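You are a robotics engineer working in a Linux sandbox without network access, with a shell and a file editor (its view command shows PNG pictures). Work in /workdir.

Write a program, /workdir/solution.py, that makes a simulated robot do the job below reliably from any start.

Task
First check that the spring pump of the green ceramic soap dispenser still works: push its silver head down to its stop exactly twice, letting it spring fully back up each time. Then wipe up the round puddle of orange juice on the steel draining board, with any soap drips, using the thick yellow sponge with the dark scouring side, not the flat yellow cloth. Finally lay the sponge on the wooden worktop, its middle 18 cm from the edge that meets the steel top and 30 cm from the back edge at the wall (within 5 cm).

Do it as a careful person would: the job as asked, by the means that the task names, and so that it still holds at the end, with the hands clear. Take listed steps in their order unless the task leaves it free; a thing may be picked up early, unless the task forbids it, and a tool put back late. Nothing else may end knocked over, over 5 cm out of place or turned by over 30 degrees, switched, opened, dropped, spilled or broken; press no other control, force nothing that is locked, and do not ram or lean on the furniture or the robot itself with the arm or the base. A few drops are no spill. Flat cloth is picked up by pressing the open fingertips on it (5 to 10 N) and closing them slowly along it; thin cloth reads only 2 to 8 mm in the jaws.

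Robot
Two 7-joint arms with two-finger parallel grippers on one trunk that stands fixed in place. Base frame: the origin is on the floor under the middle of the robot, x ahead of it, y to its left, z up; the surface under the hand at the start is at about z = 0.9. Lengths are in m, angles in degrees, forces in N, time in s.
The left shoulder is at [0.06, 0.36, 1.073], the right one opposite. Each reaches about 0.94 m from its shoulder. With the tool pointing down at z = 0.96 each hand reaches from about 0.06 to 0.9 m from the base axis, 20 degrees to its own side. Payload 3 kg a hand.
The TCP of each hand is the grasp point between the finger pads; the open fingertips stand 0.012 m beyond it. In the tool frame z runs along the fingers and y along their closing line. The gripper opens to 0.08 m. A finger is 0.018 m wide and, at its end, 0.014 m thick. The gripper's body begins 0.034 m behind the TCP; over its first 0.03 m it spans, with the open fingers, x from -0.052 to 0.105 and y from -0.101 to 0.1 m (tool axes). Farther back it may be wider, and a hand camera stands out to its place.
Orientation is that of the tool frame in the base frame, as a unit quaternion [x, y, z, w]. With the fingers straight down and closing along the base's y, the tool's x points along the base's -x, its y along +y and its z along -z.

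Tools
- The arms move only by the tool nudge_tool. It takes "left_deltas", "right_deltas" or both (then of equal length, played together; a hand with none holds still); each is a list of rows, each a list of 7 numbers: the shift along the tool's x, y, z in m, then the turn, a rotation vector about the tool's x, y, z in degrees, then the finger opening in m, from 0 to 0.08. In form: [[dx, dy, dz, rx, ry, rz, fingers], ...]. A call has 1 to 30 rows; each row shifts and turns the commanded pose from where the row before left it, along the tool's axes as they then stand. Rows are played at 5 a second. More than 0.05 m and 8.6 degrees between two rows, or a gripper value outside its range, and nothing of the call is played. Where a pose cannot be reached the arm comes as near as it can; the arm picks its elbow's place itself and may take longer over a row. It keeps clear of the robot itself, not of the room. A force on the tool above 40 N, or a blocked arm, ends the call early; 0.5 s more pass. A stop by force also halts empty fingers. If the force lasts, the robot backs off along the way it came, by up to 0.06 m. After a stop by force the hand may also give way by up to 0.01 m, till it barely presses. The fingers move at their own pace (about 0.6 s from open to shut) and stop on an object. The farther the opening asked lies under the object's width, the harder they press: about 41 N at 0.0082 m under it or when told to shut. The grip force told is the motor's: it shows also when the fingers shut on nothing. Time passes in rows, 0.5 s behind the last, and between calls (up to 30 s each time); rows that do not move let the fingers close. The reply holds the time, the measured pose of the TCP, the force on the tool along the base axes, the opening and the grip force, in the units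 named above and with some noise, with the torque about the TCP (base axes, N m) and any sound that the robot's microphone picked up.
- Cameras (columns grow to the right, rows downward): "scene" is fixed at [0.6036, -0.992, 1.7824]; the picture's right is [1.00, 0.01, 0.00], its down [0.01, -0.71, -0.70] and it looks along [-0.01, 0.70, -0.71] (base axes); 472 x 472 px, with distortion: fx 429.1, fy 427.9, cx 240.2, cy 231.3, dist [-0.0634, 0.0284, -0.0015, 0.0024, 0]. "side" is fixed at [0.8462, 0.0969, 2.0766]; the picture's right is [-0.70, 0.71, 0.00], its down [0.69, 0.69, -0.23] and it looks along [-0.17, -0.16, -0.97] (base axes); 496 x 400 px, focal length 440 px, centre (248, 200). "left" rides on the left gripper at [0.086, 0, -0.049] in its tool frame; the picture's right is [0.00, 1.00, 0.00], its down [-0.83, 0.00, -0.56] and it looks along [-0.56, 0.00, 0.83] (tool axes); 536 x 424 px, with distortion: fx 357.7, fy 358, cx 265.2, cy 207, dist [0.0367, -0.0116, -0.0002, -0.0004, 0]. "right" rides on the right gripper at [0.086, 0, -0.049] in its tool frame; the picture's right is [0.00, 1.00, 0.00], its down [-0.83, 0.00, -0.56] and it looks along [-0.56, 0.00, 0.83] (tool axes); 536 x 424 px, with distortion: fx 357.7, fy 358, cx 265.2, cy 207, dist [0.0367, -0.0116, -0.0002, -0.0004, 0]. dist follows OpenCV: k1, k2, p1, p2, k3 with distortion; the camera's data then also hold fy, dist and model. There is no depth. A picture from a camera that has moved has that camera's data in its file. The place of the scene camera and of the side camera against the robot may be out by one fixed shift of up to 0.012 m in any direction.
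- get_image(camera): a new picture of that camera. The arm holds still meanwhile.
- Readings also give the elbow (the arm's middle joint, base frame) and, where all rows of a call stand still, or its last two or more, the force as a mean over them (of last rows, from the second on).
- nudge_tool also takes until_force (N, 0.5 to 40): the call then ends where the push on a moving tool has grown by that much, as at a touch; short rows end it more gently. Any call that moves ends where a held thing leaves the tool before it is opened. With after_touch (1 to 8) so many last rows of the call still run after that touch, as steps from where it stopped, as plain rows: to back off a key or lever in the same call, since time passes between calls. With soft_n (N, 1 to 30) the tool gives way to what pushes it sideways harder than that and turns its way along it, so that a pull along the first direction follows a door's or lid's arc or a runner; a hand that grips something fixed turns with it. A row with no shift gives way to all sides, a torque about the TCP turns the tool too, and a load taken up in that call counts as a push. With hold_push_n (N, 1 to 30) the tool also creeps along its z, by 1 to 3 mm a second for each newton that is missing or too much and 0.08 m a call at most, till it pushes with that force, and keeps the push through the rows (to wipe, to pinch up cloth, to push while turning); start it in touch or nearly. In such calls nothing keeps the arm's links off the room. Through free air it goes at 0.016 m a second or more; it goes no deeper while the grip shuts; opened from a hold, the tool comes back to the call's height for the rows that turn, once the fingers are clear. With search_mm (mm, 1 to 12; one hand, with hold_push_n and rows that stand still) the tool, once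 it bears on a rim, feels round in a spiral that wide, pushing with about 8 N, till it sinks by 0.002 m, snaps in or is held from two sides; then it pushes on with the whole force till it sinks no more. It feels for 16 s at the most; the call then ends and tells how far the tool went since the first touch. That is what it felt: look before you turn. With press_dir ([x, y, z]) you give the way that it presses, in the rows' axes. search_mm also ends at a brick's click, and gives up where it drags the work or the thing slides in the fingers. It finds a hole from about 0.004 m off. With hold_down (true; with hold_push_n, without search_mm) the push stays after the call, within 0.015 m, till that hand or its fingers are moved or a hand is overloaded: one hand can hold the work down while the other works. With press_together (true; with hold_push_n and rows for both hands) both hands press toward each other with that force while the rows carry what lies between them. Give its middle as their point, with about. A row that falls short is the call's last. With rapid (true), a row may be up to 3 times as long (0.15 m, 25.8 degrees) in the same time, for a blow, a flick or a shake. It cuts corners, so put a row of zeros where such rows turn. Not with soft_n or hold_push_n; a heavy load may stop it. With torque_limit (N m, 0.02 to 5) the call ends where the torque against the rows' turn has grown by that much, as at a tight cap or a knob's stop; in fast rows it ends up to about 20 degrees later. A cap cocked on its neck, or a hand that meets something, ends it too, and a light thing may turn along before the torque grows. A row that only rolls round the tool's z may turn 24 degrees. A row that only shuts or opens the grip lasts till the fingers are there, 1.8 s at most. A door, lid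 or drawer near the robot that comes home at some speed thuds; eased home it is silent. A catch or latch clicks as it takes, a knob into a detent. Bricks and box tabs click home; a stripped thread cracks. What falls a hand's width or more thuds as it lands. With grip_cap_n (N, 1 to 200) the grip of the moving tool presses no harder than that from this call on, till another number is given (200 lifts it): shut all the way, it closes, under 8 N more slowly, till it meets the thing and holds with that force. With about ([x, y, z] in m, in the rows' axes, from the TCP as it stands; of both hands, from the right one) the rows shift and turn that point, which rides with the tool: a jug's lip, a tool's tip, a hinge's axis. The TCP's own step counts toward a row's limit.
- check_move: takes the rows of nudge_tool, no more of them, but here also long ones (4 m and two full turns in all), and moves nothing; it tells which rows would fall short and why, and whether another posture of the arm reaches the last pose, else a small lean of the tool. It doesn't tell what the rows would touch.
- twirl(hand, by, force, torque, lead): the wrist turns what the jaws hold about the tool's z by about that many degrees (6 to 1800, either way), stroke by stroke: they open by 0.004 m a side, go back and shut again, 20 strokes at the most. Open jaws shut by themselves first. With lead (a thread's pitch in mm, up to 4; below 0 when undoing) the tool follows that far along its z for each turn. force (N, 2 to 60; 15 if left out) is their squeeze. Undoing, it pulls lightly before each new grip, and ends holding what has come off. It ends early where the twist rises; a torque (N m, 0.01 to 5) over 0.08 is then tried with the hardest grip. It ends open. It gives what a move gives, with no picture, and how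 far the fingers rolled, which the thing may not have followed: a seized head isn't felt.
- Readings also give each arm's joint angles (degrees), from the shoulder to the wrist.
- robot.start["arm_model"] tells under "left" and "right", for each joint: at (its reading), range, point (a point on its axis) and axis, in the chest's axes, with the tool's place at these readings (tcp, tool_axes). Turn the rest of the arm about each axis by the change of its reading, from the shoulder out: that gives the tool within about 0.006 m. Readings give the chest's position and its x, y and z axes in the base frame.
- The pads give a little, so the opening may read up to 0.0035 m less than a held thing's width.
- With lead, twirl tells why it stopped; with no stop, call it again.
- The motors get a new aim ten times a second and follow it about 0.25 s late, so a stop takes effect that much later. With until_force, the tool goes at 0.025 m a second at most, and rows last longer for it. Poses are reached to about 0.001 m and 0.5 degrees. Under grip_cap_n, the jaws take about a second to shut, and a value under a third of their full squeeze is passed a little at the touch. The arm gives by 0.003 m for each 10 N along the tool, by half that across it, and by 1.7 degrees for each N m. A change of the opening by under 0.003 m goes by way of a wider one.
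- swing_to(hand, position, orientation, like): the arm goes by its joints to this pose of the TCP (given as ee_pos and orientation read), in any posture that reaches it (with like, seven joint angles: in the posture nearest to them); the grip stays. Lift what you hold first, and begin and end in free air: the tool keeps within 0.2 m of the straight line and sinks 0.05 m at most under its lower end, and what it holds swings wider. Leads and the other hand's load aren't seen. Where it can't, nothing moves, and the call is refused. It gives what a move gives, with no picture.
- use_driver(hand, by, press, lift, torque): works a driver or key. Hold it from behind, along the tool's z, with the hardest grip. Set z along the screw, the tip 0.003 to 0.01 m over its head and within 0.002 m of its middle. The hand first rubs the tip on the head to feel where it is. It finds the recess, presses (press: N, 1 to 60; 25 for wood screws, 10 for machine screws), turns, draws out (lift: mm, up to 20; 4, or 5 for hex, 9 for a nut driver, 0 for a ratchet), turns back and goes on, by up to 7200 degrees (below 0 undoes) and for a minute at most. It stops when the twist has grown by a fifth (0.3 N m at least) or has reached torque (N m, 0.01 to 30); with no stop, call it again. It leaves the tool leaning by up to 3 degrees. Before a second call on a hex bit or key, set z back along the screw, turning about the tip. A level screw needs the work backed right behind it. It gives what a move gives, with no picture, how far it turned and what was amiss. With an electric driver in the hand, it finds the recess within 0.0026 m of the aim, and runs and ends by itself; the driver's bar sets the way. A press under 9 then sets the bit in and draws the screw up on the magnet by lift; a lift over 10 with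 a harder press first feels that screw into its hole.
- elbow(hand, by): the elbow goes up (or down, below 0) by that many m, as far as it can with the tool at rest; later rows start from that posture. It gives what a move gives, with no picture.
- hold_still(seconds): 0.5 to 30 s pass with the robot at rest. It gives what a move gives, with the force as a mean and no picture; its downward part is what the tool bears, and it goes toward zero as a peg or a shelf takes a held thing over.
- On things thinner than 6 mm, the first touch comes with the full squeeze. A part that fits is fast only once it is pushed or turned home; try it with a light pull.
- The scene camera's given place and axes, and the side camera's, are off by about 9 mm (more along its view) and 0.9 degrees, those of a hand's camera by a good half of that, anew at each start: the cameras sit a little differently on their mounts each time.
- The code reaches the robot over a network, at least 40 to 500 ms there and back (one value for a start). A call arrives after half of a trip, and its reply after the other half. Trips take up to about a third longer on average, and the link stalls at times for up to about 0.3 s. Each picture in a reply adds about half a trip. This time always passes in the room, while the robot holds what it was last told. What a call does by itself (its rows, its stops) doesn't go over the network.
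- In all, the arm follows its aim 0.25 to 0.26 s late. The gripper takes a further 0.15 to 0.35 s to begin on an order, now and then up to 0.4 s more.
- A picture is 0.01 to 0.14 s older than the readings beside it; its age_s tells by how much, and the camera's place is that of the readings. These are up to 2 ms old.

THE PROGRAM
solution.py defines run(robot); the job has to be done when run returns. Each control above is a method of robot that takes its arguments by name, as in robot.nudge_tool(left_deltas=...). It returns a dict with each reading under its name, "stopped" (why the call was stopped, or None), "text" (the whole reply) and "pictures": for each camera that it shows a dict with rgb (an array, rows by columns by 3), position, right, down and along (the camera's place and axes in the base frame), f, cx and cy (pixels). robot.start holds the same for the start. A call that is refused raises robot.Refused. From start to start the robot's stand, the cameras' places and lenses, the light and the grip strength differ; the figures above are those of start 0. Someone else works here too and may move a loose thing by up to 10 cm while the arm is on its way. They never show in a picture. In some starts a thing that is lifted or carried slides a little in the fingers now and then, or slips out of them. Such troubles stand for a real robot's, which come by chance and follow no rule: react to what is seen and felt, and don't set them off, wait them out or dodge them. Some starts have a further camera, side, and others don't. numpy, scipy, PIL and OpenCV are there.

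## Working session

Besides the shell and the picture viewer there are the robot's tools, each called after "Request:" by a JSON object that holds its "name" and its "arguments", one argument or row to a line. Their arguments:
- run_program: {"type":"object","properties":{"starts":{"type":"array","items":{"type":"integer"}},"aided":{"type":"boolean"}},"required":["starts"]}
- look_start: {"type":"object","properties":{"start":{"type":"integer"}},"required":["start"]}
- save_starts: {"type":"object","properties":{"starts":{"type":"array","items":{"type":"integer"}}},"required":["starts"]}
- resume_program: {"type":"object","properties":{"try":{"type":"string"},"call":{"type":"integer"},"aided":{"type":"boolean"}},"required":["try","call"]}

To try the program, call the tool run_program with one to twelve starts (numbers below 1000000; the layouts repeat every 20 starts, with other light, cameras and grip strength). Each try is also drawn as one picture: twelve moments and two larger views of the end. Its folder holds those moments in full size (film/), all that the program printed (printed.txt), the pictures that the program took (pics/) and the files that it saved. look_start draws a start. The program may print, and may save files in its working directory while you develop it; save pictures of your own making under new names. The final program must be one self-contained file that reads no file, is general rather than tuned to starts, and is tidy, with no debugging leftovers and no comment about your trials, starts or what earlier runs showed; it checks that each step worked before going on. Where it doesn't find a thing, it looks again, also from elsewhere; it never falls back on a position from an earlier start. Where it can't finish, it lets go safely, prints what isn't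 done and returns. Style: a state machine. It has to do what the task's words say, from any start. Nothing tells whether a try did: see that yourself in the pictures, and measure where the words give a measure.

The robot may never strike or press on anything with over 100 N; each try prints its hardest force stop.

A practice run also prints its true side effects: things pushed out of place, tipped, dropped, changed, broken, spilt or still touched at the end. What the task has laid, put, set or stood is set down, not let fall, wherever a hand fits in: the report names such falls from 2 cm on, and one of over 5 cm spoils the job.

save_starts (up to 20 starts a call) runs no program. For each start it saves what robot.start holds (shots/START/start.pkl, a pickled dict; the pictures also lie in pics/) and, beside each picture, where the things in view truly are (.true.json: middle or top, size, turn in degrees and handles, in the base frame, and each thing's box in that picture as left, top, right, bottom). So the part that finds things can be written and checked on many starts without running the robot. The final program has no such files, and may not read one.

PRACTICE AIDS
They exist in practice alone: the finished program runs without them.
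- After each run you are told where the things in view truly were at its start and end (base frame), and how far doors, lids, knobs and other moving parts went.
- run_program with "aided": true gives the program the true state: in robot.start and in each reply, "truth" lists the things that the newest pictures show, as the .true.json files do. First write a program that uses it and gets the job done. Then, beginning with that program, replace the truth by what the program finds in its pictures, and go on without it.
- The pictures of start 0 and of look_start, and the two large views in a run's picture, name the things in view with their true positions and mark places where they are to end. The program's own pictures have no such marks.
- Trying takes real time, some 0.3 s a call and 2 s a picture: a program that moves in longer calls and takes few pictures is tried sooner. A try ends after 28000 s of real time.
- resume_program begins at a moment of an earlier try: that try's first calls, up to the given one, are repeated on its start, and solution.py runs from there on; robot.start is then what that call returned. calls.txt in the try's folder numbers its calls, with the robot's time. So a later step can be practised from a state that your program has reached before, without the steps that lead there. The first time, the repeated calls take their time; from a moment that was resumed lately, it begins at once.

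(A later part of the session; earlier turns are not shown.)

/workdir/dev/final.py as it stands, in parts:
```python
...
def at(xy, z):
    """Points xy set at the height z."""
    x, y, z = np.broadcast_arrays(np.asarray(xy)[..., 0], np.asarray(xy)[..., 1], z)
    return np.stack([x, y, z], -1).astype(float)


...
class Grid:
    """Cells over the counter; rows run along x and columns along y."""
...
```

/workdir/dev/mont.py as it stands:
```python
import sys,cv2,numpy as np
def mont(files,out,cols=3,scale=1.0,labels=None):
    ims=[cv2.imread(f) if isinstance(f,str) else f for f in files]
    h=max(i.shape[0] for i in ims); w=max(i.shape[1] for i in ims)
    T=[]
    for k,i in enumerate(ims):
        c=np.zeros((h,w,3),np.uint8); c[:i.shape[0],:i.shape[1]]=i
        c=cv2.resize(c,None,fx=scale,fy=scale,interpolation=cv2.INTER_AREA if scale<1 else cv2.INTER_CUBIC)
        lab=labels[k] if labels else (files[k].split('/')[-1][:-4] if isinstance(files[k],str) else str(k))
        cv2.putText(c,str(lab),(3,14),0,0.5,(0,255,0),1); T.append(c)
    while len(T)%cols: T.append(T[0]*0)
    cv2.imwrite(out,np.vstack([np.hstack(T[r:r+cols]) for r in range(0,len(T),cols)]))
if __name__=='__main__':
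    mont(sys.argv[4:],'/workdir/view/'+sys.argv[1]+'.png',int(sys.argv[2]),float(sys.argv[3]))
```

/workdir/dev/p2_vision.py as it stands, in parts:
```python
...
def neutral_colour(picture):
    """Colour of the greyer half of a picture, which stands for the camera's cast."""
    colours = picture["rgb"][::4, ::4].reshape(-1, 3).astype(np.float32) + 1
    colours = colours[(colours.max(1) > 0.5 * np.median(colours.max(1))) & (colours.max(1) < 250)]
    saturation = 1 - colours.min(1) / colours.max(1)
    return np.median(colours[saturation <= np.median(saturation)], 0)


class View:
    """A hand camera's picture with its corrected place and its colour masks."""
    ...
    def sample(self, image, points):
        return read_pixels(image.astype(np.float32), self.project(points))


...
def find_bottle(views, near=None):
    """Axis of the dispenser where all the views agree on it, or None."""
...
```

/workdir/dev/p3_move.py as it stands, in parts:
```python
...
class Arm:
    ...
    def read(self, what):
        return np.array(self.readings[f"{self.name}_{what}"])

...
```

View /workdir/runs/016_start200003/film.png

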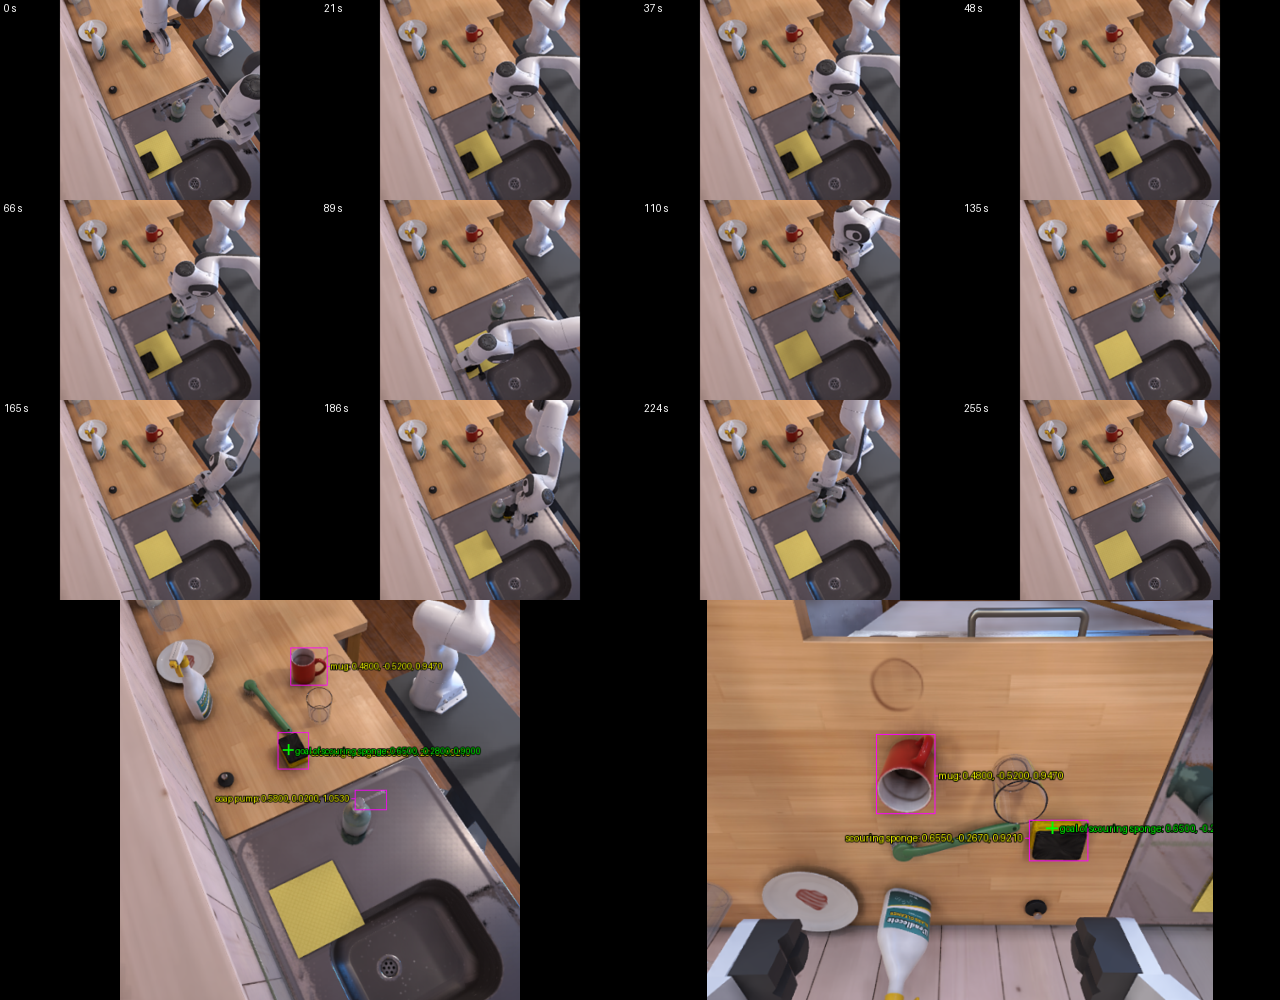

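```bash
cd /workdir/dev; cat > chk.py <<'EOF'
exec(open('/workdir/dev/ld.py').read())
import json,re
def load(f):
    j=json.load(open(f[:-4]+'.json')); j['rgb']=cv2.imread(f)[...,::-1].copy(); return j
ims=[];lab=[]
for d in sorted(sum([glob.glob(a) for a in sys.argv[1:]],[])):
    F=sorted(glob.glob(d+'/pics/*_left.png'))[1:]; P=[load(f) for f in F]
    P=[p for p in P if abs(p['position'][2]-1.379)<0.02]
    v=View(P[0],np.zeros(3),neutral_colour(P[0]),[]); b=find_bottle([v,View(load(sorted(glob.glob(d+'/pics/*_right.png'))[1]),np.zeros(3),neutral_colour(load(sorted(glob.glob(d+'/pics/*_right.png'))[1])),[])])
    g=Grid(b+(-0.24,-0.07),b+(0.02,0.15),0.0011); R=[]
    for p in (P[0],P[-1]):
        v=View(p,np.zeros(3),np.ones(3)*128,[]); R.append(np.stack([v.sample(p['rgb'][...,k],at(g.xy,0.897)) for k in(2,1,0)],-1))
    s=150/np.median(R[0]); ims+=[np.clip(r*s,0,255).astype(np.uint8) for r in R]; lab+=[d.split('start')[-1]+' before','after']
    print(d.split('/')[-1],len(glob.glob(d+'/pics/*.png')),len(P),open(d+'/printed.txt').read().count('\n'))
mont(ims,'/workdir/view/m.png',6,1,lab)
EOF
python3 chk.py '/workdir/runs/016*'
```

```text
Traceback (most recent call last):
  File "/workdir/dev/chk.py", line 12, in <module>
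    v=View(p,np.zeros(3),np.ones(3)*128,[]); R.append(np.stack([v.sample(p['rgb'][...,k],at(g.xy,0.897)) for k in(2,1,0)],-1))
  File "<string>", line 223, in __init__
cv2.error: OpenCV(4.12.0) /io/opencv/modules/imgproc/src/color.simd_helpers.hpp:94: error: (-2:Unspecified error) in function 'cv::impl::{anonymous}::CvtHelper<VScn, VDcn, VDepth, sizePolicy>::CvtHelper(cv::InputArray, cv::OutputArray, int) [with VScn = cv::impl::{anonymous}::Set<3, 4>; VDcn = cv::impl::{anonymous}::Set<3>; VDepth = cv::impl::{anonymous}::Set<0, 5>; cv::impl::{anonymous}::SizePolicy sizePolicy = cv::impl::<unnamed>::NONE; cv::InputArray = const cv::_InputArray&; cv::OutputArray = const cv::_OutputArray&]'
> Unsupported depth of input image:
>     'VDepth::contains(depth)'
> where
>     'depth' is 6 (CV_64F)
```

View /workdir/view/m.png

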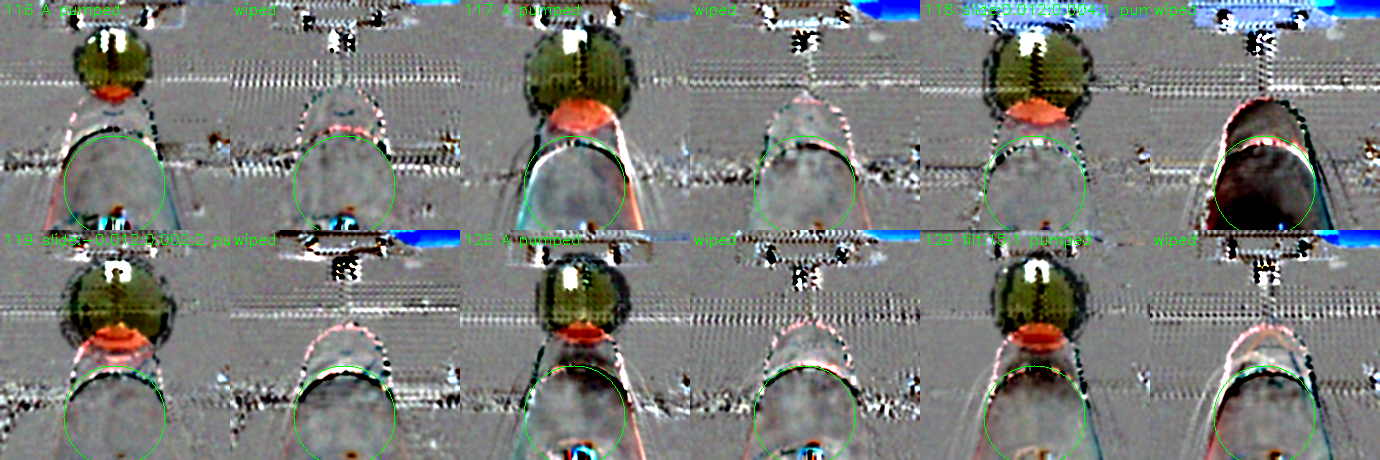

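```bash
cd /workdir/dev; sed -i 's/np.ones(3)\*128/np.full(3,128,np.float32)/; s/for p in (P\[0\],P\[-1\]):/for p in (P[1],P[-1]):/; s/ before/ pumped/' chk.py; python3 chk.py '/workdir/runs/016*'
```

```text
016_start200001 20 3 2
016_start200002 20 3 2
016_start200003 20 3 2
016_start200004 20 3 2
016_start200005 20 3 2
016_start200006 20 3 2
016_start200007 20 3 2
016_start200008 20 3 2
016_start200009 20 3 2
016_start200010 20 3 2
```

View /workdir/view/m.png

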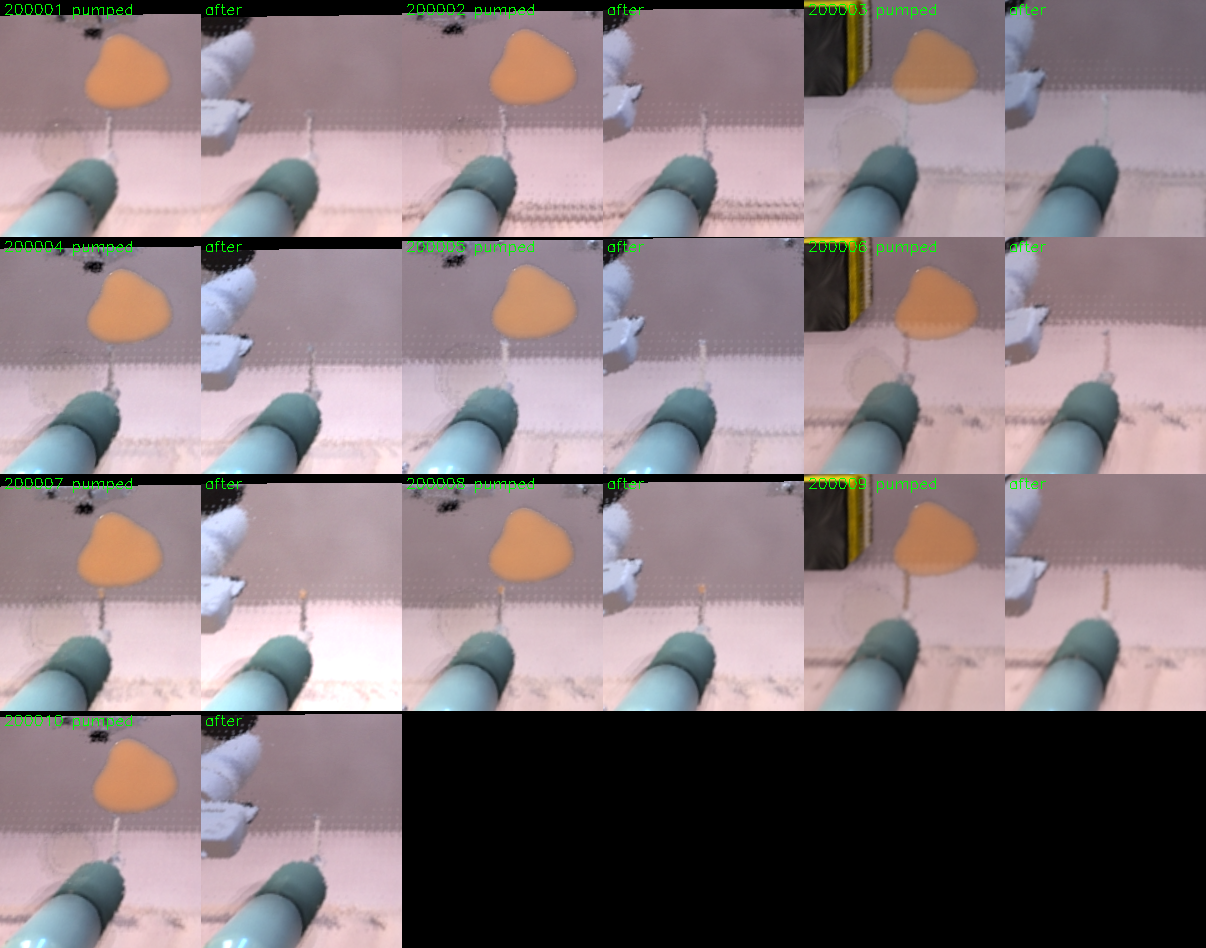

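```bash
cd /workdir/dev; cat > chk2.py <<'EOF'
exec(open('/workdir/dev/chk.py').read().split("ims=[]")[0])
ims=[];lab=[]
for s,b in((200007,(0.545,-0.03)),(200008,(0.545,0.02))):
    d=f'/workdir/runs/016_start{s}'; L=sorted(glob.glob(d+'/pics/*_left.png')); R=sorted(glob.glob(d+'/pics/*_right.png'))
    g=Grid(np.array(b)+(-0.2,-0.04),np.array(b)+(-0.03,0.12),0.0006)
    for f,n in((L[1],'left, start'),(R[1],'right, start'),(L[-1],'left, wiped'),(sorted(glob.glob(d+'/pics/*_scene.png'))[0],'scene, start')):
        p=load(f); v=View(p,np.zeros(3),np.full(3,128,np.float32),[]); r=np.stack([v.sample(p['rgb'][...,k],at(g.xy,0.897)) for k in(2,1,0)],-1)
        ims.append(np.clip(r*150/np.median(r),0,255).astype(np.uint8)); lab.append(f'{s} {n}')
mont(ims,'/workdir/view/m.png',4,1,lab)
EOF
python3 chk2.py
```

```text
(no output)
```

View /workdir/view/m.png

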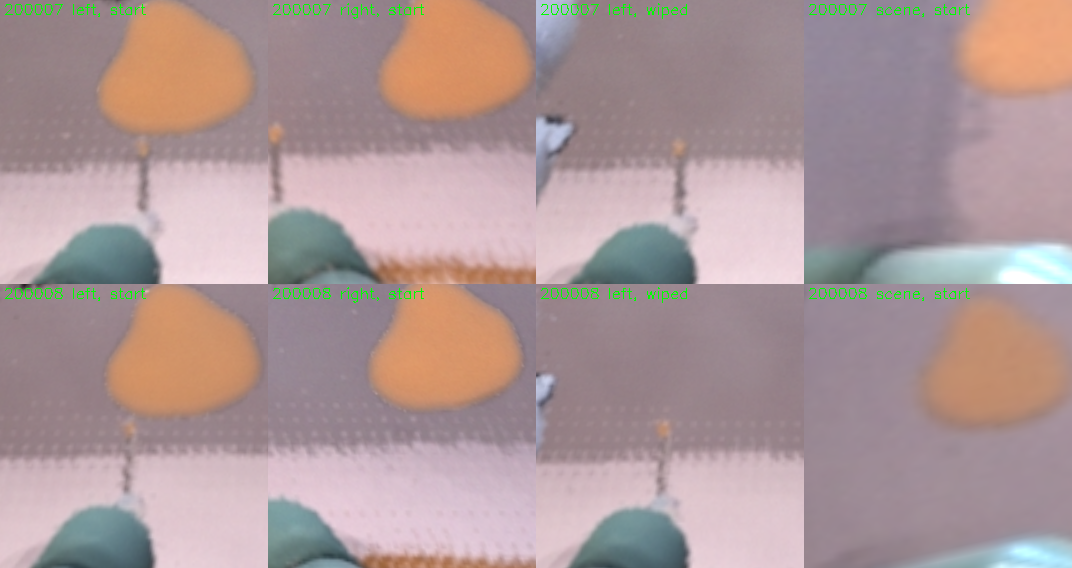

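Request:
{"name": "run_program", "arguments": {
  "starts": [731411,58212,904833,417754,66395,283176,549017,998158,12339,370640,845522,623987]
}}

```text
start 731411: the program ran to its end; ended at 254 s after 99 calls; force stops 0; side effects: none; picture: runs/017_start731411/film.png
truly, at the start (base frame, m): soap pump middle [0.53, 0.02, 1.053], slid to -0.0 (shut 0.0, open 0.016); scouring sponge middle [0.807, 0.203, 0.924]; narrow wooden worktop top [0.57, -0.43, 0.9], turned -90.0 degrees; tumbler middle [0.47, -0.36, 0.946], turned -90.0 degrees; soap dispenser middle [0.545, 0.02, 0.96], turned -90.0 degrees; mug middle [0.43, -0.52, 0.947], turned 150.0 degrees; dish brush middle [0.61, -0.46, 0.92], turned -78.0 degrees; tap spout middle [0.698, 0.548, 1.173], turned to 35.1 degrees (shut 35.0, open -45.0)
truly, at the end (base frame, m): soap pump middle [0.53, 0.02, 1.053], slid to -0.0 (shut 0.0, open 0.016); scouring sponge middle [0.612, -0.261, 0.921]; narrow wooden worktop top [0.57, -0.43, 0.9], turned -90.0 degrees; tap spout middle [0.698, 0.548, 1.173], turned to 35.1 degrees (shut 35.0, open -45.0); mug middle [0.43, -0.52, 0.947], turned 150.0 degrees
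truly, parts that move: soap pump slides from 0 (shut) to 16 (open) mm: -0 at the start, -0 to 16 on the way, -0 at the end; tap spout turns from 35 (shut) to -45 (open) degrees: 35.1 at the start, 35.1 to 35.1 on the way, 35.1 at the end; glass cleaner spray trigger turns from 0 (shut) to 20 (open) degrees: -0 at the start, -0 to -0 on the way, -0 at the end
The sponge lies 0.168 m from the steel and 0.299 m from the wall.
Done.

start 58212: the program ran to its end; ended at 233 s after 97 calls; force stops 0; side effects: none; picture: runs/017_start58212/film.png
truly, at the start (base frame, m): soap pump middle [0.53, -0.03, 1.053], slid to -0.0 (shut 0.0, open 0.016); scouring sponge middle [0.807, 0.153, 0.924]; narrow wooden worktop top [0.57, -0.48, 0.9], turned -90.0 degrees; tap spout middle [0.698, 0.498, 1.173], turned to 35.1 degrees (shut 35.0, open -45.0); soap dispenser middle [0.545, -0.03, 0.96], turned -90.0 degrees; bottle cap middle [0.814, 0.463, 1.07], turned -43.0 degrees; tumbler middle [0.47, -0.41, 0.946], turned -90.0 degrees; sponge cloth middle [0.747, 0.129, 0.899]
truly, at the end (base frame, m): soap pump middle [0.53, -0.03, 1.053], slid to -0.0 (shut 0.0, open 0.016); scouring sponge middle [0.605, -0.305, 0.921]; narrow wooden worktop top [0.57, -0.48, 0.9], turned -90.0 degrees; tap spout middle [0.698, 0.498, 1.173], turned to 35.1 degrees (shut 35.0, open -45.0); mug middle [0.43, -0.57, 0.947], turned 150.0 degrees; tumbler middle [0.47, -0.41, 0.946], turned -90.0 degrees
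truly, parts that move: soap pump slides from 0 (shut) to 16 (open) mm: -0 at the start, -0 to 16 on the way, -0 at the end; tap spout turns from 35 (shut) to -45 (open) degrees: 35.1 at the start, 35.1 to 35.1 on the way, 35.1 at the end; power button slides from 0 (shut) to 2 (open) mm: -0 at the start, -0 to -0 on the way, -0 at the end; tap lever turns from 0 (shut) to 32 (open) degrees: 0 at the start, 0 to 0 on the way, 0 at the end; tap mixer knob turns from 0 (shut) to 60 (open) degrees: 0 at the start, 0 to 0 on the way, 0 at the end; glass cleaner spray trigger turns from 0 (shut) to 20 (open) degrees: -0 at the start, -0 to -0 on the way, -0 at the end
The sponge lies 0.168 m from the steel and 0.299 m from the wall.
Done.

start 904833: the program ran to its end; ended at 264 s after 94 calls; force stops 0; side effects: none; picture: runs/017_start904833/film.png
truly, at the start (base frame, m): soap pump middle [0.53, 0.02, 1.053], slid to -0.0 (shut 0.0, open 0.016); scouring sponge middle [0.807, 0.203, 0.924]; narrow wooden worktop top [0.57, -0.43, 0.9], turned -90.0 degrees; glass cleaner spray trigger middle [0.818, -0.528, 1.125], turned to -0.0 degrees (shut 0.0, open 20.0); tumbler middle [0.47, -0.36, 0.946], turned -90.0 degrees; tap spout middle [0.698, 0.548, 1.173], turned to 35.1 degrees (shut 35.0, open -45.0); dish brush middle [0.61, -0.46, 0.92], turned -78.0 degrees; soap dispenser middle [0.545, 0.02, 0.96], turned -90.0 degrees; sink plug middle [0.825, -0.275, 0.915], turned -90.0 degrees; mug middle [0.43, -0.52, 0.947], turned 150.0 degrees; glass cleaner spray middle [0.8, -0.56, 1.035], turned -120.0 degrees
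truly, at the end (base frame, m): soap pump middle [0.53, 0.019, 1.053], slid to -0.0 (shut 0.0, open 0.016); scouring sponge middle [0.597, -0.265, 0.921]; narrow wooden worktop top [0.57, -0.43, 0.9], turned -90.0 degrees; tap spout middle [0.698, 0.548, 1.173], turned to 35.1 degrees (shut 35.0, open -45.0); mug middle [0.43, -0.52, 0.947], turned 150.0 degrees
truly, parts that move: soap pump slides from 0 (shut) to 16 (open) mm: -0 at the start, -0 to 16 on the way, -0 at the end; glass cleaner spray trigger turns from 0 (shut) to 20 (open) degrees: -0 at the start, -0 to -0 on the way, -0 at the end; tap spout turns from 35 (shut) to -45 (open) degrees: 35.1 at the start, 35.1 to 35.1 on the way, 35.1 at the end; power button slides from 0 (shut) to 2 (open) mm: -0 at the start, -0 to -0 on the way, -0 at the end; tap lever turns from 0 (shut) to 32 (open) degrees: 0 at the start, 0 to 0 on the way, 0 at the end; tap mixer knob turns from 0 (shut) to 60 (open) degrees: 0 at the start, 0 to 0 on the way, 0 at the end
The sponge lies 0.160 m from the steel and 0.303 m from the wall.
Done.

start 417754: the program ran to its end; ended at 230 s after 95 calls; force stops 0; side effects: none; picture: runs/017_start417754/film.png
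truly, at the start (base frame, m): soap pump middle [0.53, -0.03, 1.053], slid to -0.0 (shut 0.0, open 0.016); scouring sponge middle [0.807, 0.153, 0.924]; narrow wooden worktop top [0.57, -0.48, 0.9], turned -90.0 degrees; soap dispenser middle [0.545, -0.03, 0.96], turned -90.0 degrees; tumbler middle [0.47, -0.41, 0.946], turned -90.0 degrees; tap spout middle [0.698, 0.498, 1.173], turned to 35.1 degrees (shut 35.0, open -45.0); sink plug middle [0.825, -0.325, 0.915], turned -90.0 degrees
truly, at the end (base frame, m): soap pump middle [0.53, -0.03, 1.053], slid to -0.0 (shut 0.0, open 0.016); scouring sponge middle [0.594, -0.309, 0.921]; narrow wooden worktop top [0.57, -0.48, 0.9], turned -90.0 degrees; tap spout middle [0.698, 0.498, 1.173], turned to 35.1 degrees (shut 35.0, open -45.0); mug middle [0.43, -0.57, 0.947], turned 150.0 degrees; tumbler middle [0.47, -0.41, 0.946], turned -90.0 degrees
truly, parts that move: soap pump slides from 0 (shut) to 16 (open) mm: -0 at the start, -0 to 16 on the way, -0 at the end; tap spout turns from 35 (shut) to -45 (open) degrees: 35.1 at the start, 35.1 to 35.1 on the way, 35.1 at the end; tap lever turns from 0 (shut) to 32 (open) degrees: 0 at the start, 0 to 0 on the way, 0 at the end; tap mixer knob turns from 0 (shut) to 60 (open) degrees: 0 at the start, 0 to 0 on the way, 0 at the end; glass cleaner spray trigger turns from 0 (shut) to 20 (open) degrees: -0 at the start, -0 to -0 on the way, -0 at the end
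The sponge lies 0.160 m from the steel and 0.300 m from the wall.
Done.

start 66395: the program ran to its end; ended at 248 s after 92 calls; force stops 0; side effects: none; picture: runs/017_start66395/film.png
truly, at the start (base frame, m): soap pump middle [0.53, 0.02, 1.053], slid to -0.0 (shut 0.0, open 0.016); scouring sponge middle [0.807, 0.203, 0.924]; narrow wooden worktop top [0.57, -0.43, 0.9], turned -90.0 degrees; tumbler middle [0.47, -0.36, 0.946], turned -90.0 degrees; soap dispenser middle [0.545, 0.02, 0.96], turned -90.0 degrees
truly, at the end (base frame, m): soap pump middle [0.53, 0.02, 1.053], slid to -0.0 (shut 0.0, open 0.016); scouring sponge middle [0.597, -0.262, 0.921]; narrow wooden worktop top [0.57, -0.43, 0.9], turned -90.0 degrees; tap spout middle [0.698, 0.548, 1.173], turned to 35.1 degrees (shut 35.0, open -45.0); mug middle [0.43, -0.52, 0.947], turned 150.0 degrees
truly, parts that move: soap pump slides from 0 (shut) to 16 (open) mm: -0 at the start, -0 to 16 on the way, -0 at the end; tap spout turns from 35 (shut) to -45 (open) degrees: 35.1 at the start, 35.1 to 35.1 on the way, 35.1 at the end; glass cleaner spray trigger turns from 0 (shut) to 20 (open) degrees: -0 at the start, -0 to -0 on the way, -0 at the end
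The sponge lies 0.160 m from the steel and 0.302 m from the wall.
Done.

start 283176: the program ran to its end; ended at 231 s after 94 calls; force stops 0; side effects: none; picture: runs/017_start283176/film.png
truly, at the start (base frame, m): soap pump middle [0.53, -0.03, 1.053], slid to -0.0 (shut 0.0, open 0.016); scouring sponge middle [0.807, 0.153, 0.924]; narrow wooden worktop top [0.57, -0.48, 0.9], turned -90.0 degrees; tumbler middle [0.47, -0.41, 0.946], turned -90.0 degrees; soap dispenser middle [0.545, -0.03, 0.96], turned -90.0 degrees; tap spout middle [0.698, 0.498, 1.173], turned to 35.1 degrees (shut 35.0, open -45.0); sponge cloth middle [0.747, 0.129, 0.899]; dish brush middle [0.61, -0.51, 0.92], turned -78.0 degrees
truly, at the end (base frame, m): soap pump middle [0.53, -0.03, 1.053], slid to -0.0 (shut 0.0, open 0.016); scouring sponge middle [0.601, -0.313, 0.921]; narrow wooden worktop top [0.57, -0.48, 0.9], turned -90.0 degrees; tap spout middle [0.698, 0.498, 1.173], turned to 35.1 degrees (shut 35.0, open -45.0); mug middle [0.43, -0.57, 0.947], turned 150.0 degrees; tumbler middle [0.47, -0.41, 0.946], turned -90.0 degrees
truly, parts that move: soap pump slides from 0 (shut) to 16 (open) mm: -0 at the start, -0 to 16 on the way, -0 at the end; tap spout turns from 35 (shut) to -45 (open) degrees: 35.1 at the start, 35.1 to 35.1 on the way, 35.1 at the end; tap lever turns from 0 (shut) to 32 (open) degrees: 0 at the start, 0 to 0 on the way, 0 at the end; glass cleaner spray trigger turns from 0 (shut) to 20 (open) degrees: -0 at the start, -0 to -0 on the way, -0 at the end
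The sponge lies 0.164 m from the steel and 0.302 m from the wall.
Done.

start 549017: the program ran to its end; ended at 236 s after 92 calls; force stops 0; side effects: none; picture: runs/017_start549017/film.png
truly, at the start (base frame, m): soap pump middle [0.53, 0.02, 1.053], slid to -0.0 (shut 0.0, open 0.016); scouring sponge middle [0.807, 0.203, 0.924]; narrow wooden worktop top [0.57, -0.43, 0.9], turned -90.0 degrees; soap dispenser middle [0.545, 0.02, 0.96], turned -90.0 degrees; tap spout middle [0.698, 0.548, 1.173], turned to 35.1 degrees (shut 35.0, open -45.0); sponge cloth middle [0.747, 0.179, 0.899]; bottle cap middle [0.813, 0.514, 1.07], turned -43.0 degrees
truly, at the end (base frame, m): soap pump middle [0.53, 0.02, 1.053], slid to -0.0 (shut 0.0, open 0.016); scouring sponge middle [0.598, -0.259, 0.921]; narrow wooden worktop top [0.57, -0.43, 0.9], turned -90.0 degrees; tap spout middle [0.698, 0.548, 1.173], turned to 35.1 degrees (shut 35.0, open -45.0); mug middle [0.43, -0.52, 0.947], turned 150.0 degrees
truly, parts that move: soap pump slides from 0 (shut) to 16 (open) mm: -0 at the start, -0 to 16 on the way, -0 at the end; tap spout turns from 35 (shut) to -45 (open) degrees: 35.1 at the start, 35.1 to 35.1 on the way, 35.1 at the end; tap lever turns from 0 (shut) to 32 (open) degrees: 0 at the start, 0 to 0 on the way, 0 at the end; tap mixer knob turns from 0 (shut) to 60 (open) degrees: 0 at the start, 0 to 0 on the way, 0 at the end
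The sponge lies 0.163 m from the steel and 0.295 m from the wall.
Done.

start 998158: the program ran to its end; ended at 235 s after 93 calls; force stops 0; side effects: none; picture: runs/017_start998158/film.png
truly, at the start (base frame, m): soap pump middle [0.53, -0.03, 1.053], slid to -0.0 (shut 0.0, open 0.016); scouring sponge middle [0.807, 0.153, 0.924]; narrow wooden worktop top [0.57, -0.48, 0.9], turned -90.0 degrees; tap spout middle [0.698, 0.498, 1.173], turned to 35.1 degrees (shut 35.0, open -45.0); bottle cap middle [0.814, 0.463, 1.07], turned -43.0 degrees; bottle cap middle [0.846, 0.524, 1.064], turned -52.0 degrees; dish soap bottle middle [0.814, 0.463, 0.987], turned -43.0 degrees; sponge cloth middle [0.747, 0.129, 0.899]; glass cleaner spray trigger middle [0.818, -0.578, 1.125], turned to -0.0 degrees (shut 0.0, open 20.0); tap lever middle [0.74, 0.587, 1.007], turned to 0.0 degrees (shut 0.0, open 32.0); tumbler middle [0.47, -0.41, 0.946], turned -90.0 degrees; soap dispenser middle [0.545, -0.03, 0.96], turned -90.0 degrees
truly, at the end (base frame, m): soap pump middle [0.53, -0.03, 1.053], slid to -0.0 (shut 0.0, open 0.016); scouring sponge middle [0.614, -0.31, 0.921]; narrow wooden worktop top [0.57, -0.48, 0.9], turned -90.0 degrees; tap spout middle [0.698, 0.498, 1.173], turned to 35.1 degrees (shut 35.0, open -45.0); mug middle [0.43, -0.57, 0.947], turned 150.0 degrees; tumbler middle [0.47, -0.41, 0.946], turned -90.0 degrees
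truly, parts that move: soap pump slides from 0 (shut) to 16 (open) mm: -0 at the start, -0 to 16 on the way, -0 at the end; tap spout turns from 35 (shut) to -45 (open) degrees: 35.1 at the start, 35.1 to 35.1 on the way, 35.1 at the end; glass cleaner spray trigger turns from 0 (shut) to 20 (open) degrees: -0 at the start, -0 to -0 on the way, -0 at the end; tap lever turns from 0 (shut) to 32 (open) degrees: 0 at the start, 0 to 0 on the way, 0 at the end; tap mixer knob turns from 0 (shut) to 60 (open) degrees: 0 at the start, 0 to 0 on the way, 0 at the end
The sponge lies 0.165 m from the steel and 0.300 m from the wall.
Done.

start 12339: the program ran to its end; ended at 279 s after 97 calls; force stops 0; side effects: none; picture: runs/017_start12339/film.png
truly, at the start (base frame, m): soap pump middle [0.53, 0.02, 1.053], slid to -0.0 (shut 0.0, open 0.016); scouring sponge middle [0.807, 0.203, 0.924]; narrow wooden worktop top [0.57, -0.43, 0.9], turned -90.0 degrees; soap dispenser middle [0.545, 0.02, 0.96], turned -90.0 degrees; tumbler middle [0.47, -0.36, 0.946], turned -90.0 degrees; glass cleaner spray trigger middle [0.818, -0.528, 1.125], turned to -0.0 degrees (shut 0.0, open 20.0); tap spout middle [0.698, 0.548, 1.173], turned to 35.1 degrees (shut 35.0, open -45.0)
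truly, at the end (base frame, m): soap pump middle [0.53, 0.02, 1.053], slid to -0.0 (shut 0.0, open 0.016); scouring sponge middle [0.597, -0.261, 0.921]; narrow wooden worktop top [0.57, -0.43, 0.9], turned -90.0 degrees; tap spout middle [0.698, 0.548, 1.173], turned to 35.1 degrees (shut 35.0, open -45.0); mug middle [0.43, -0.52, 0.947], turned 150.0 degrees
truly, parts that move: soap pump slides from 0 (shut) to 16 (open) mm: -0 at the start, -0 to 16 on the way, -0 at the end; glass cleaner spray trigger turns from 0 (shut) to 20 (open) degrees: -0 at the start, -0 to -0 on the way, -0 at the end; tap spout turns from 35 (shut) to -45 (open) degrees: 35.1 at the start, 35.1 to 35.1 on the way, 35.1 at the end; tap lever turns from 0 (shut) to 32 (open) degrees: 0 at the start, 0 to 0 on the way, 0 at the end; tap mixer knob turns from 0 (shut) to 60 (open) degrees: 0 at the start, 0 to 0 on the way, 0 at the end
The sponge lies 0.164 m from the steel and 0.300 m from the wall.
Done.

start 370640: the program ran to its end; ended at 245 s after 99 calls; force stops 0; side effects: none; picture: runs/017_start370640/film.png
truly, at the start (base frame, m): soap pump middle [0.58, 0.02, 1.053], slid to -0.0 (shut 0.0, open 0.016); scouring sponge middle [0.857, 0.203, 0.924]; narrow wooden worktop top [0.62, -0.43, 0.9], turned -90.0 degrees; soap dispenser middle [0.595, 0.02, 0.96], turned -90.0 degrees; tumbler middle [0.52, -0.36, 0.946], turned -90.0 degrees; tap spout middle [0.748, 0.548, 1.173], turned to 35.1 degrees (shut 35.0, open -45.0)
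truly, at the end (base frame, m): soap pump middle [0.58, 0.019, 1.053], slid to -0.0 (shut 0.0, open 0.016); scouring sponge middle [0.645, -0.268, 0.921]; narrow wooden worktop top [0.62, -0.43, 0.9], turned -90.0 degrees
truly, parts that move: soap pump slides from 0 (shut) to 16 (open) mm: -0 at the start, -0 to 16 on the way, -0 at the end; tap spout turns from 35 (shut) to -45 (open) degrees: 35.1 at the start, 35.1 to 35.1 on the way, 35.1 at the end
The sponge lies 0.166 m from the steel and 0.301 m from the wall.
Done.

start 845522: the program ran to its end; ended at 223 s after 93 calls; force stops 0; side effects: none; picture: runs/017_start845522/film.png
truly, at the start (base frame, m): soap pump middle [0.53, 0.02, 1.053], slid to -0.0 (shut 0.0, open 0.016); scouring sponge middle [0.807, 0.203, 0.924]; narrow wooden worktop top [0.57, -0.43, 0.9], turned -90.0 degrees; soap dispenser middle [0.545, 0.02, 0.96], turned -90.0 degrees; tumbler middle [0.47, -0.36, 0.946], turned -90.0 degrees
truly, at the end (base frame, m): soap pump middle [0.53, 0.02, 1.053], slid to -0.0 (shut 0.0, open 0.016); scouring sponge middle [0.599, -0.257, 0.921]; narrow wooden worktop top [0.57, -0.43, 0.9], turned -90.0 degrees; tap spout middle [0.698, 0.548, 1.173], turned to 35.1 degrees (shut 35.0, open -45.0); mug middle [0.43, -0.52, 0.947], turned 150.0 degrees
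truly, parts that move: soap pump slides from 0 (shut) to 16 (open) mm: -0 at the start, -0 to 16 on the way, -0 at the end; tap spout turns from 35 (shut) to -45 (open) degrees: 35.1 at the start, 35.1 to 35.1 on the way, 35.1 at the end
The sponge lies 0.159 m from the steel and 0.294 m from the wall.
Done.

start 623987: the program ran to its end; ended at 251 s after 99 calls; force stops 0; side effects: none; picture: runs/017_start623987/film.png
truly, at the start (base frame, m): soap pump middle [0.53, -0.03, 1.053], slid to -0.0 (shut 0.0, open 0.016); scouring sponge middle [0.807, 0.153, 0.924]; narrow wooden worktop top [0.57, -0.48, 0.9], turned -90.0 degrees; tap spout middle [0.698, 0.498, 1.173], turned to 35.1 degrees (shut 35.0, open -45.0); soap dispenser middle [0.545, -0.03, 0.96], turned -90.0 degrees; bottle cap middle [0.814, 0.463, 1.07], turned -43.0 degrees
truly, at the end (base frame, m): soap pump middle [0.53, -0.03, 1.053], slid to -0.0 (shut 0.0, open 0.016); scouring sponge middle [0.602, -0.315, 0.921]; narrow wooden worktop top [0.57, -0.48, 0.9], turned -90.0 degrees; tap spout middle [0.698, 0.498, 1.173], turned to 35.1 degrees (shut 35.0, open -45.0); mug middle [0.43, -0.57, 0.947], turned 150.0 degrees; tumbler middle [0.47, -0.41, 0.946], turned -90.0 degrees
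truly, parts that move: soap pump slides from 0 (shut) to 16 (open) mm: -0 at the start, -0 to 16 on the way, -0 at the end; tap spout turns from 35 (shut) to -45 (open) degrees: 35.1 at the start, 35.1 to 35.1 on the way, 35.1 at the end; tap lever turns from 0 (shut) to 32 (open) degrees: 0 at the start, 0 to 0 on the way, 0 at the end; tap mixer knob turns from 0 (shut) to 60 (open) degrees: 0 at the start, 0 to 0 on the way, 0 at the end; glass cleaner spray trigger turns from 0 (shut) to 20 (open) degrees: -0 at the start, -0 to -0 on the way, -0 at the end
The sponge lies 0.163 m from the steel and 0.301 m from the wall.
Done.
```

```bash
cd /workdir/dev; python3 chk.py '/workdir/runs/017*'; ls -la /workdir/view/m.png /workdir/solution.py; ls /workdir/runs | tail -20; cat chk.py
```

```text
017_start12339 20 3 2
017_start283176 20 3 2
017_start370640 20 3 2
017_start417754 20 3 2
017_start549017 20 3 2
017_start58212 20 3 2
017_start623987 20 3 2
017_start66395 20 3 2
017_start731411 20 3 2
017_start845522 20 3 2
017_start904833 20 3 2
017_start998158 20 3 2
-rw-r--r-- 1 agent agent   49421 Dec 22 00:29 /workdir/solution.py
-rw-r--r-- 1 agent agent 1321046 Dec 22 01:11 /workdir/view/m.png
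016_start200003
016_start200004
016_start200005
016_start200006
016_start200007
016_start200008
016_start200009
016_start200010
017_start12339
017_start283176
017_start370640
017_start417754
017_start549017
017_start58212
017_start623987
017_start66395
017_start731411
017_start845522
017_start904833
017_start998158
exec(open('/workdir/dev/ld.py').read())
import json,re
def load(f):
    j=json.load(open(f[:-4]+'.json')); j['rgb']=cv2.imread(f)[...,::-1].copy(); return j
ims=[];lab=[]
for d in sorted(sum([glob.glob(a) for a in sys.argv[1:]],[])):
    F=sorted(glob.glob(d+'/pics/*_left.png'))[1:]; P=[load(f) for f in F]
    P=[p for p in P if abs(p['position'][2]-1.379)<0.02]
    v=View(P[0],np.zeros(3),neutral_colour(P[0]),[]); b=find_bottle([v,View(load(sorted(glob.glob(d+'/pics/*_right.png'))[1]),np.zeros(3),neutral_colour(load(sorted(glob.glob(d+'/pics/*_right.png'))[1])),[])])
    g=Grid(b+(-0.24,-0.07),b+(0.02,0.15),0.0011); R=[]
    for p in (P[1],P[-1]):
        v=View(p,np.zeros(3),np.full(3,128,np.float32),[]); R.append(np.stack([v.sample(p['rgb'][...,k],at(g.xy,0.897)) for k in(2,1,0)],-1))
    s=150/np.median(R[0]); ims+=[np.clip(r*s,0,255).astype(np.uint8) for r in R]; lab+=[d.split('start')[-1]+' pumped','after']
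    print(d.split('/')[-1],len(glob.glob(d+'/pics/*.png')),len(P),open(d+'/printed.txt').read().count('\n'))
mont(ims,'/workdir/view/m.png',6,1,lab)
```

View /workdir/view/m.png

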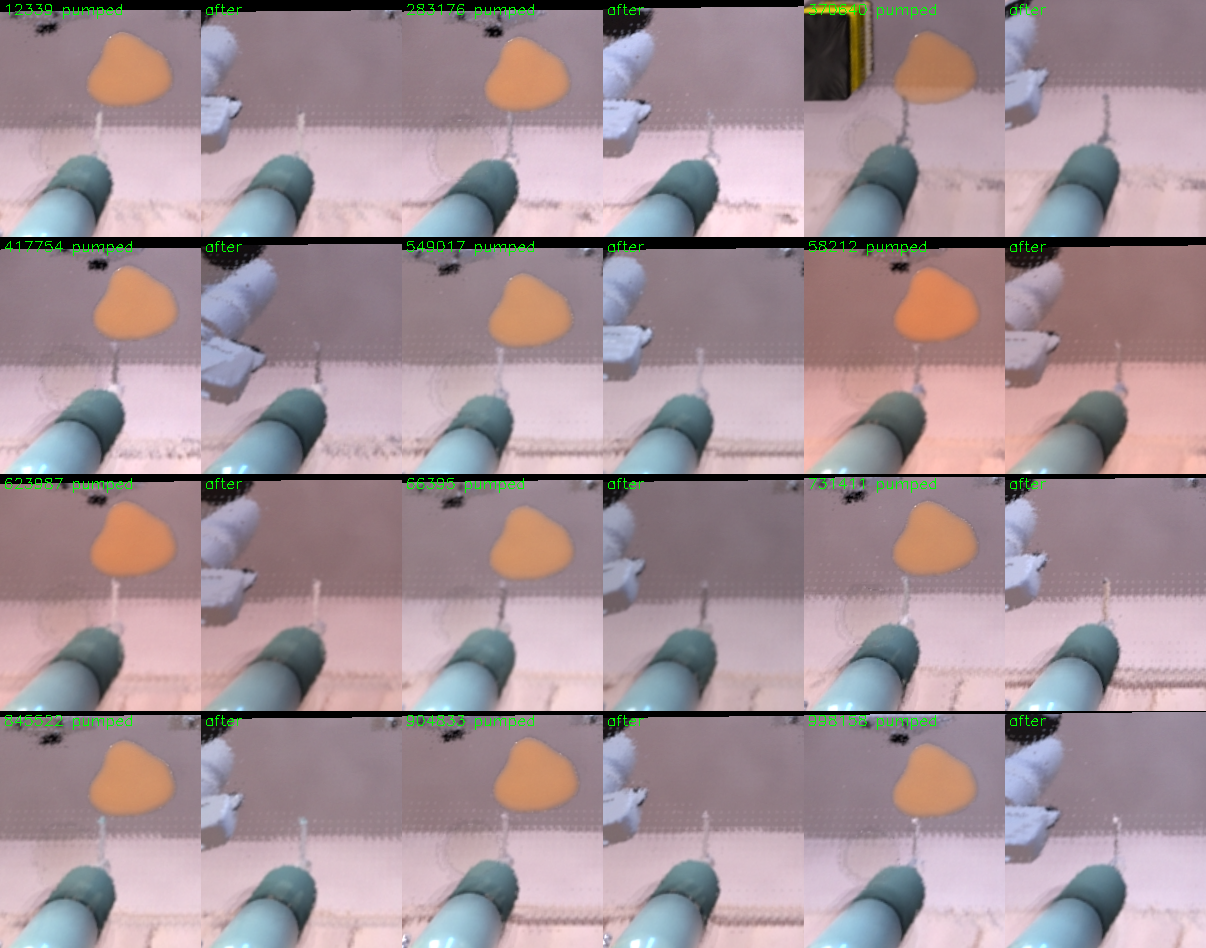

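```bash
cd /workdir; for d in runs/017*; do echo "== $d"; cat $d/printed.txt; done; ls runs/017_start12339 runs/017_start12339/film; sed -n 1,60p solution.py
```

```text
== runs/017_start12339
The sponge lies 0.164 m from the steel and 0.300 m from the wall.
Done.
== runs/017_start283176
The sponge lies 0.164 m from the steel and 0.302 m from the wall.
Done.
== runs/017_start370640
The sponge lies 0.166 m from the steel and 0.301 m from the wall.
Done.
== runs/017_start417754
The sponge lies 0.160 m from the steel and 0.300 m from the wall.
Done.
== runs/017_start549017
The sponge lies 0.163 m from the steel and 0.295 m from the wall.
Done.
== runs/017_start58212
The sponge lies 0.168 m from the steel and 0.299 m from the wall.
Done.
== runs/017_start623987
The sponge lies 0.163 m from the steel and 0.301 m from the wall.
Done.
== runs/017_start66395
The sponge lies 0.160 m from the steel and 0.302 m from the wall.
Done.
== runs/017_start731411
The sponge lies 0.168 m from the steel and 0.299 m from the wall.
Done.
== runs/017_start845522
The sponge lies 0.159 m from the steel and 0.294 m from the wall.
Done.
== runs/017_start904833
The sponge lies 0.160 m from the steel and 0.303 m from the wall.
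Done.
== runs/017_start998158
The sponge lies 0.165 m from the steel and 0.300 m from the wall.
Done.
runs/017_start12339:
calls.txt
film
film.png
pics
printed.txt
solution.py

runs/017_start12339/film:
00_0s.png
01_17s.png
02_35s.png
03_52s.png
04_69s.png
05_90s.png
06_114s.png
07_140s.png
08_172s.png
09_210s.png
10_247s.png
11_279s.png
"""Test the soap pump twice, wipe the draining board, lay the sponge on the worktop.

The job runs as a state machine (class Job). Every place is measured with the hand
cameras; the constants only describe the robot and the sizes and looks of the things.
Lengths are in metres, angles in degrees, forces in newtons.
"""
from collections import Counter
from dataclasses import dataclass
from enum import Enum, auto
from itertools import product

import cv2
import numpy as np
from numpy.linalg import norm
from scipy import ndimage, sparse, stats
from scipy.sparse.csgraph import dijkstra
from scipy.spatial import ConvexHull
from scipy.spatial.transform import Rotation

# The task
STROKES = 2
FROM_SEAM, FROM_WALL = 0.18, 0.30

# The things; heights count from SURFACE
SURFACE = 0.9
SPONGE_LENGTH, SPONGE_WIDTH, SPONGE_HEIGHT = 0.088, 0.065, 0.044
SCOURER_HEIGHT, SCOURER_THICKNESS = 0.038, 0.009
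BOTTLE_RADIUS, BOTTLE_HEIGHT = 0.036, 0.13
HEAD_HEIGHT, HEAD_RADIUS = 0.162, 0.013
SPOUT_HEIGHT, SPOUT_LENGTH, SPOUT_RADIUS = 0.153, 0.076, 0.004
DRIP_RADIUS = 0.044
RIM_WIDTH, BOARD_WIDTH, SEAM_TO_TAP = 0.035, 0.35, 0.53

# The robot
OPEN = 0.08
FINGERTIP_REACH = 0.012
SHOULDER = np.array([0.06, 0.36, 1.073])
ARM_LENGTH, WRIST_BACK, WRIST_ASIDE = 0.715, 0.21, 0.088
HAND_SECTION = np.array([(-0.052, 0.101), (0.052, 0.101), (0.105, 0.045),
                         (0.105, -0.045), (0.052, -0.101), (-0.052, -0.101)])
HAND_BACK = 0.034
DOWN = Rotation.from_quat([0, 1, 0, 0])
UP = np.array([0.0, 0.0, 1.0])

# The way of working; LOOKOUTS and PARK are the left hand's and are mirrored for the right
LOOKOUTS = ((0.36, 0.18, 1.33), (0.28, 0.26, 1.40), (0.32, 0.17, 1.43))
PARK = (0.32, 0.46, 1.35)
ABOVE_ALL = SURFACE + HEAD_HEIGHT + 0.053
LOWEST = SURFACE + FINGERTIP_REACH + 0.006
CARRY_LIFT = 0.018
SQUEEZE = 0.026
HOLD_FORCE, TOUCH_FORCE, WIPE_FORCE, STOP_FORCE = 4.0, 2.5, 5.0, 16.0
MAX_VISITS, MAX_KNOCKS, MAX_REGRIPS = 12, 2, 2


# ---------------------------------------------------------------- geometry

def heading(angle):
    """Level unit vector(s) at an angle."""
    return np.stack([np.cos(np.radians(angle)), np.sin(np.radians(angle))], -1)
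```

```bash
cd /workdir/dev; sed -e "s#g=Grid(b+(-0.24,-0.07),b+(0.02,0.15),0.0011)#g=Grid(b+(-0.15,-0.04),b+(0.0,0.13),0.00065)#" -e "s#s=150/np.median(R\[0\]); ims+=\[np.clip(r\*s,0,255).astype(np.uint8) for r in R\]#ims+=[np.repeat(np.clip(128+900*(cv2.GaussianBlur(r.mean(-1).astype(np.float32),(0,0),1.2)/np.maximum(cv2.GaussianBlur(r.mean(-1).astype(np.float32),(0,0),6),1)-1)*2,0,255).astype(np.uint8)[...,None],3,-1) for r in R]#" -e "s#view/m.png#view/m_soap.png#" chk.py > chk2.py; python3 chk2.py '/workdir/runs/017*' >/dev/null; cd /workdir; md5sum solution.py runs/016*/solution.py runs/017*/solution.py | awk '{print $1}' | sort | uniq -c
```

```text
     23 edbbb3e57dc3ef91facb53b0ace0ef4b
```

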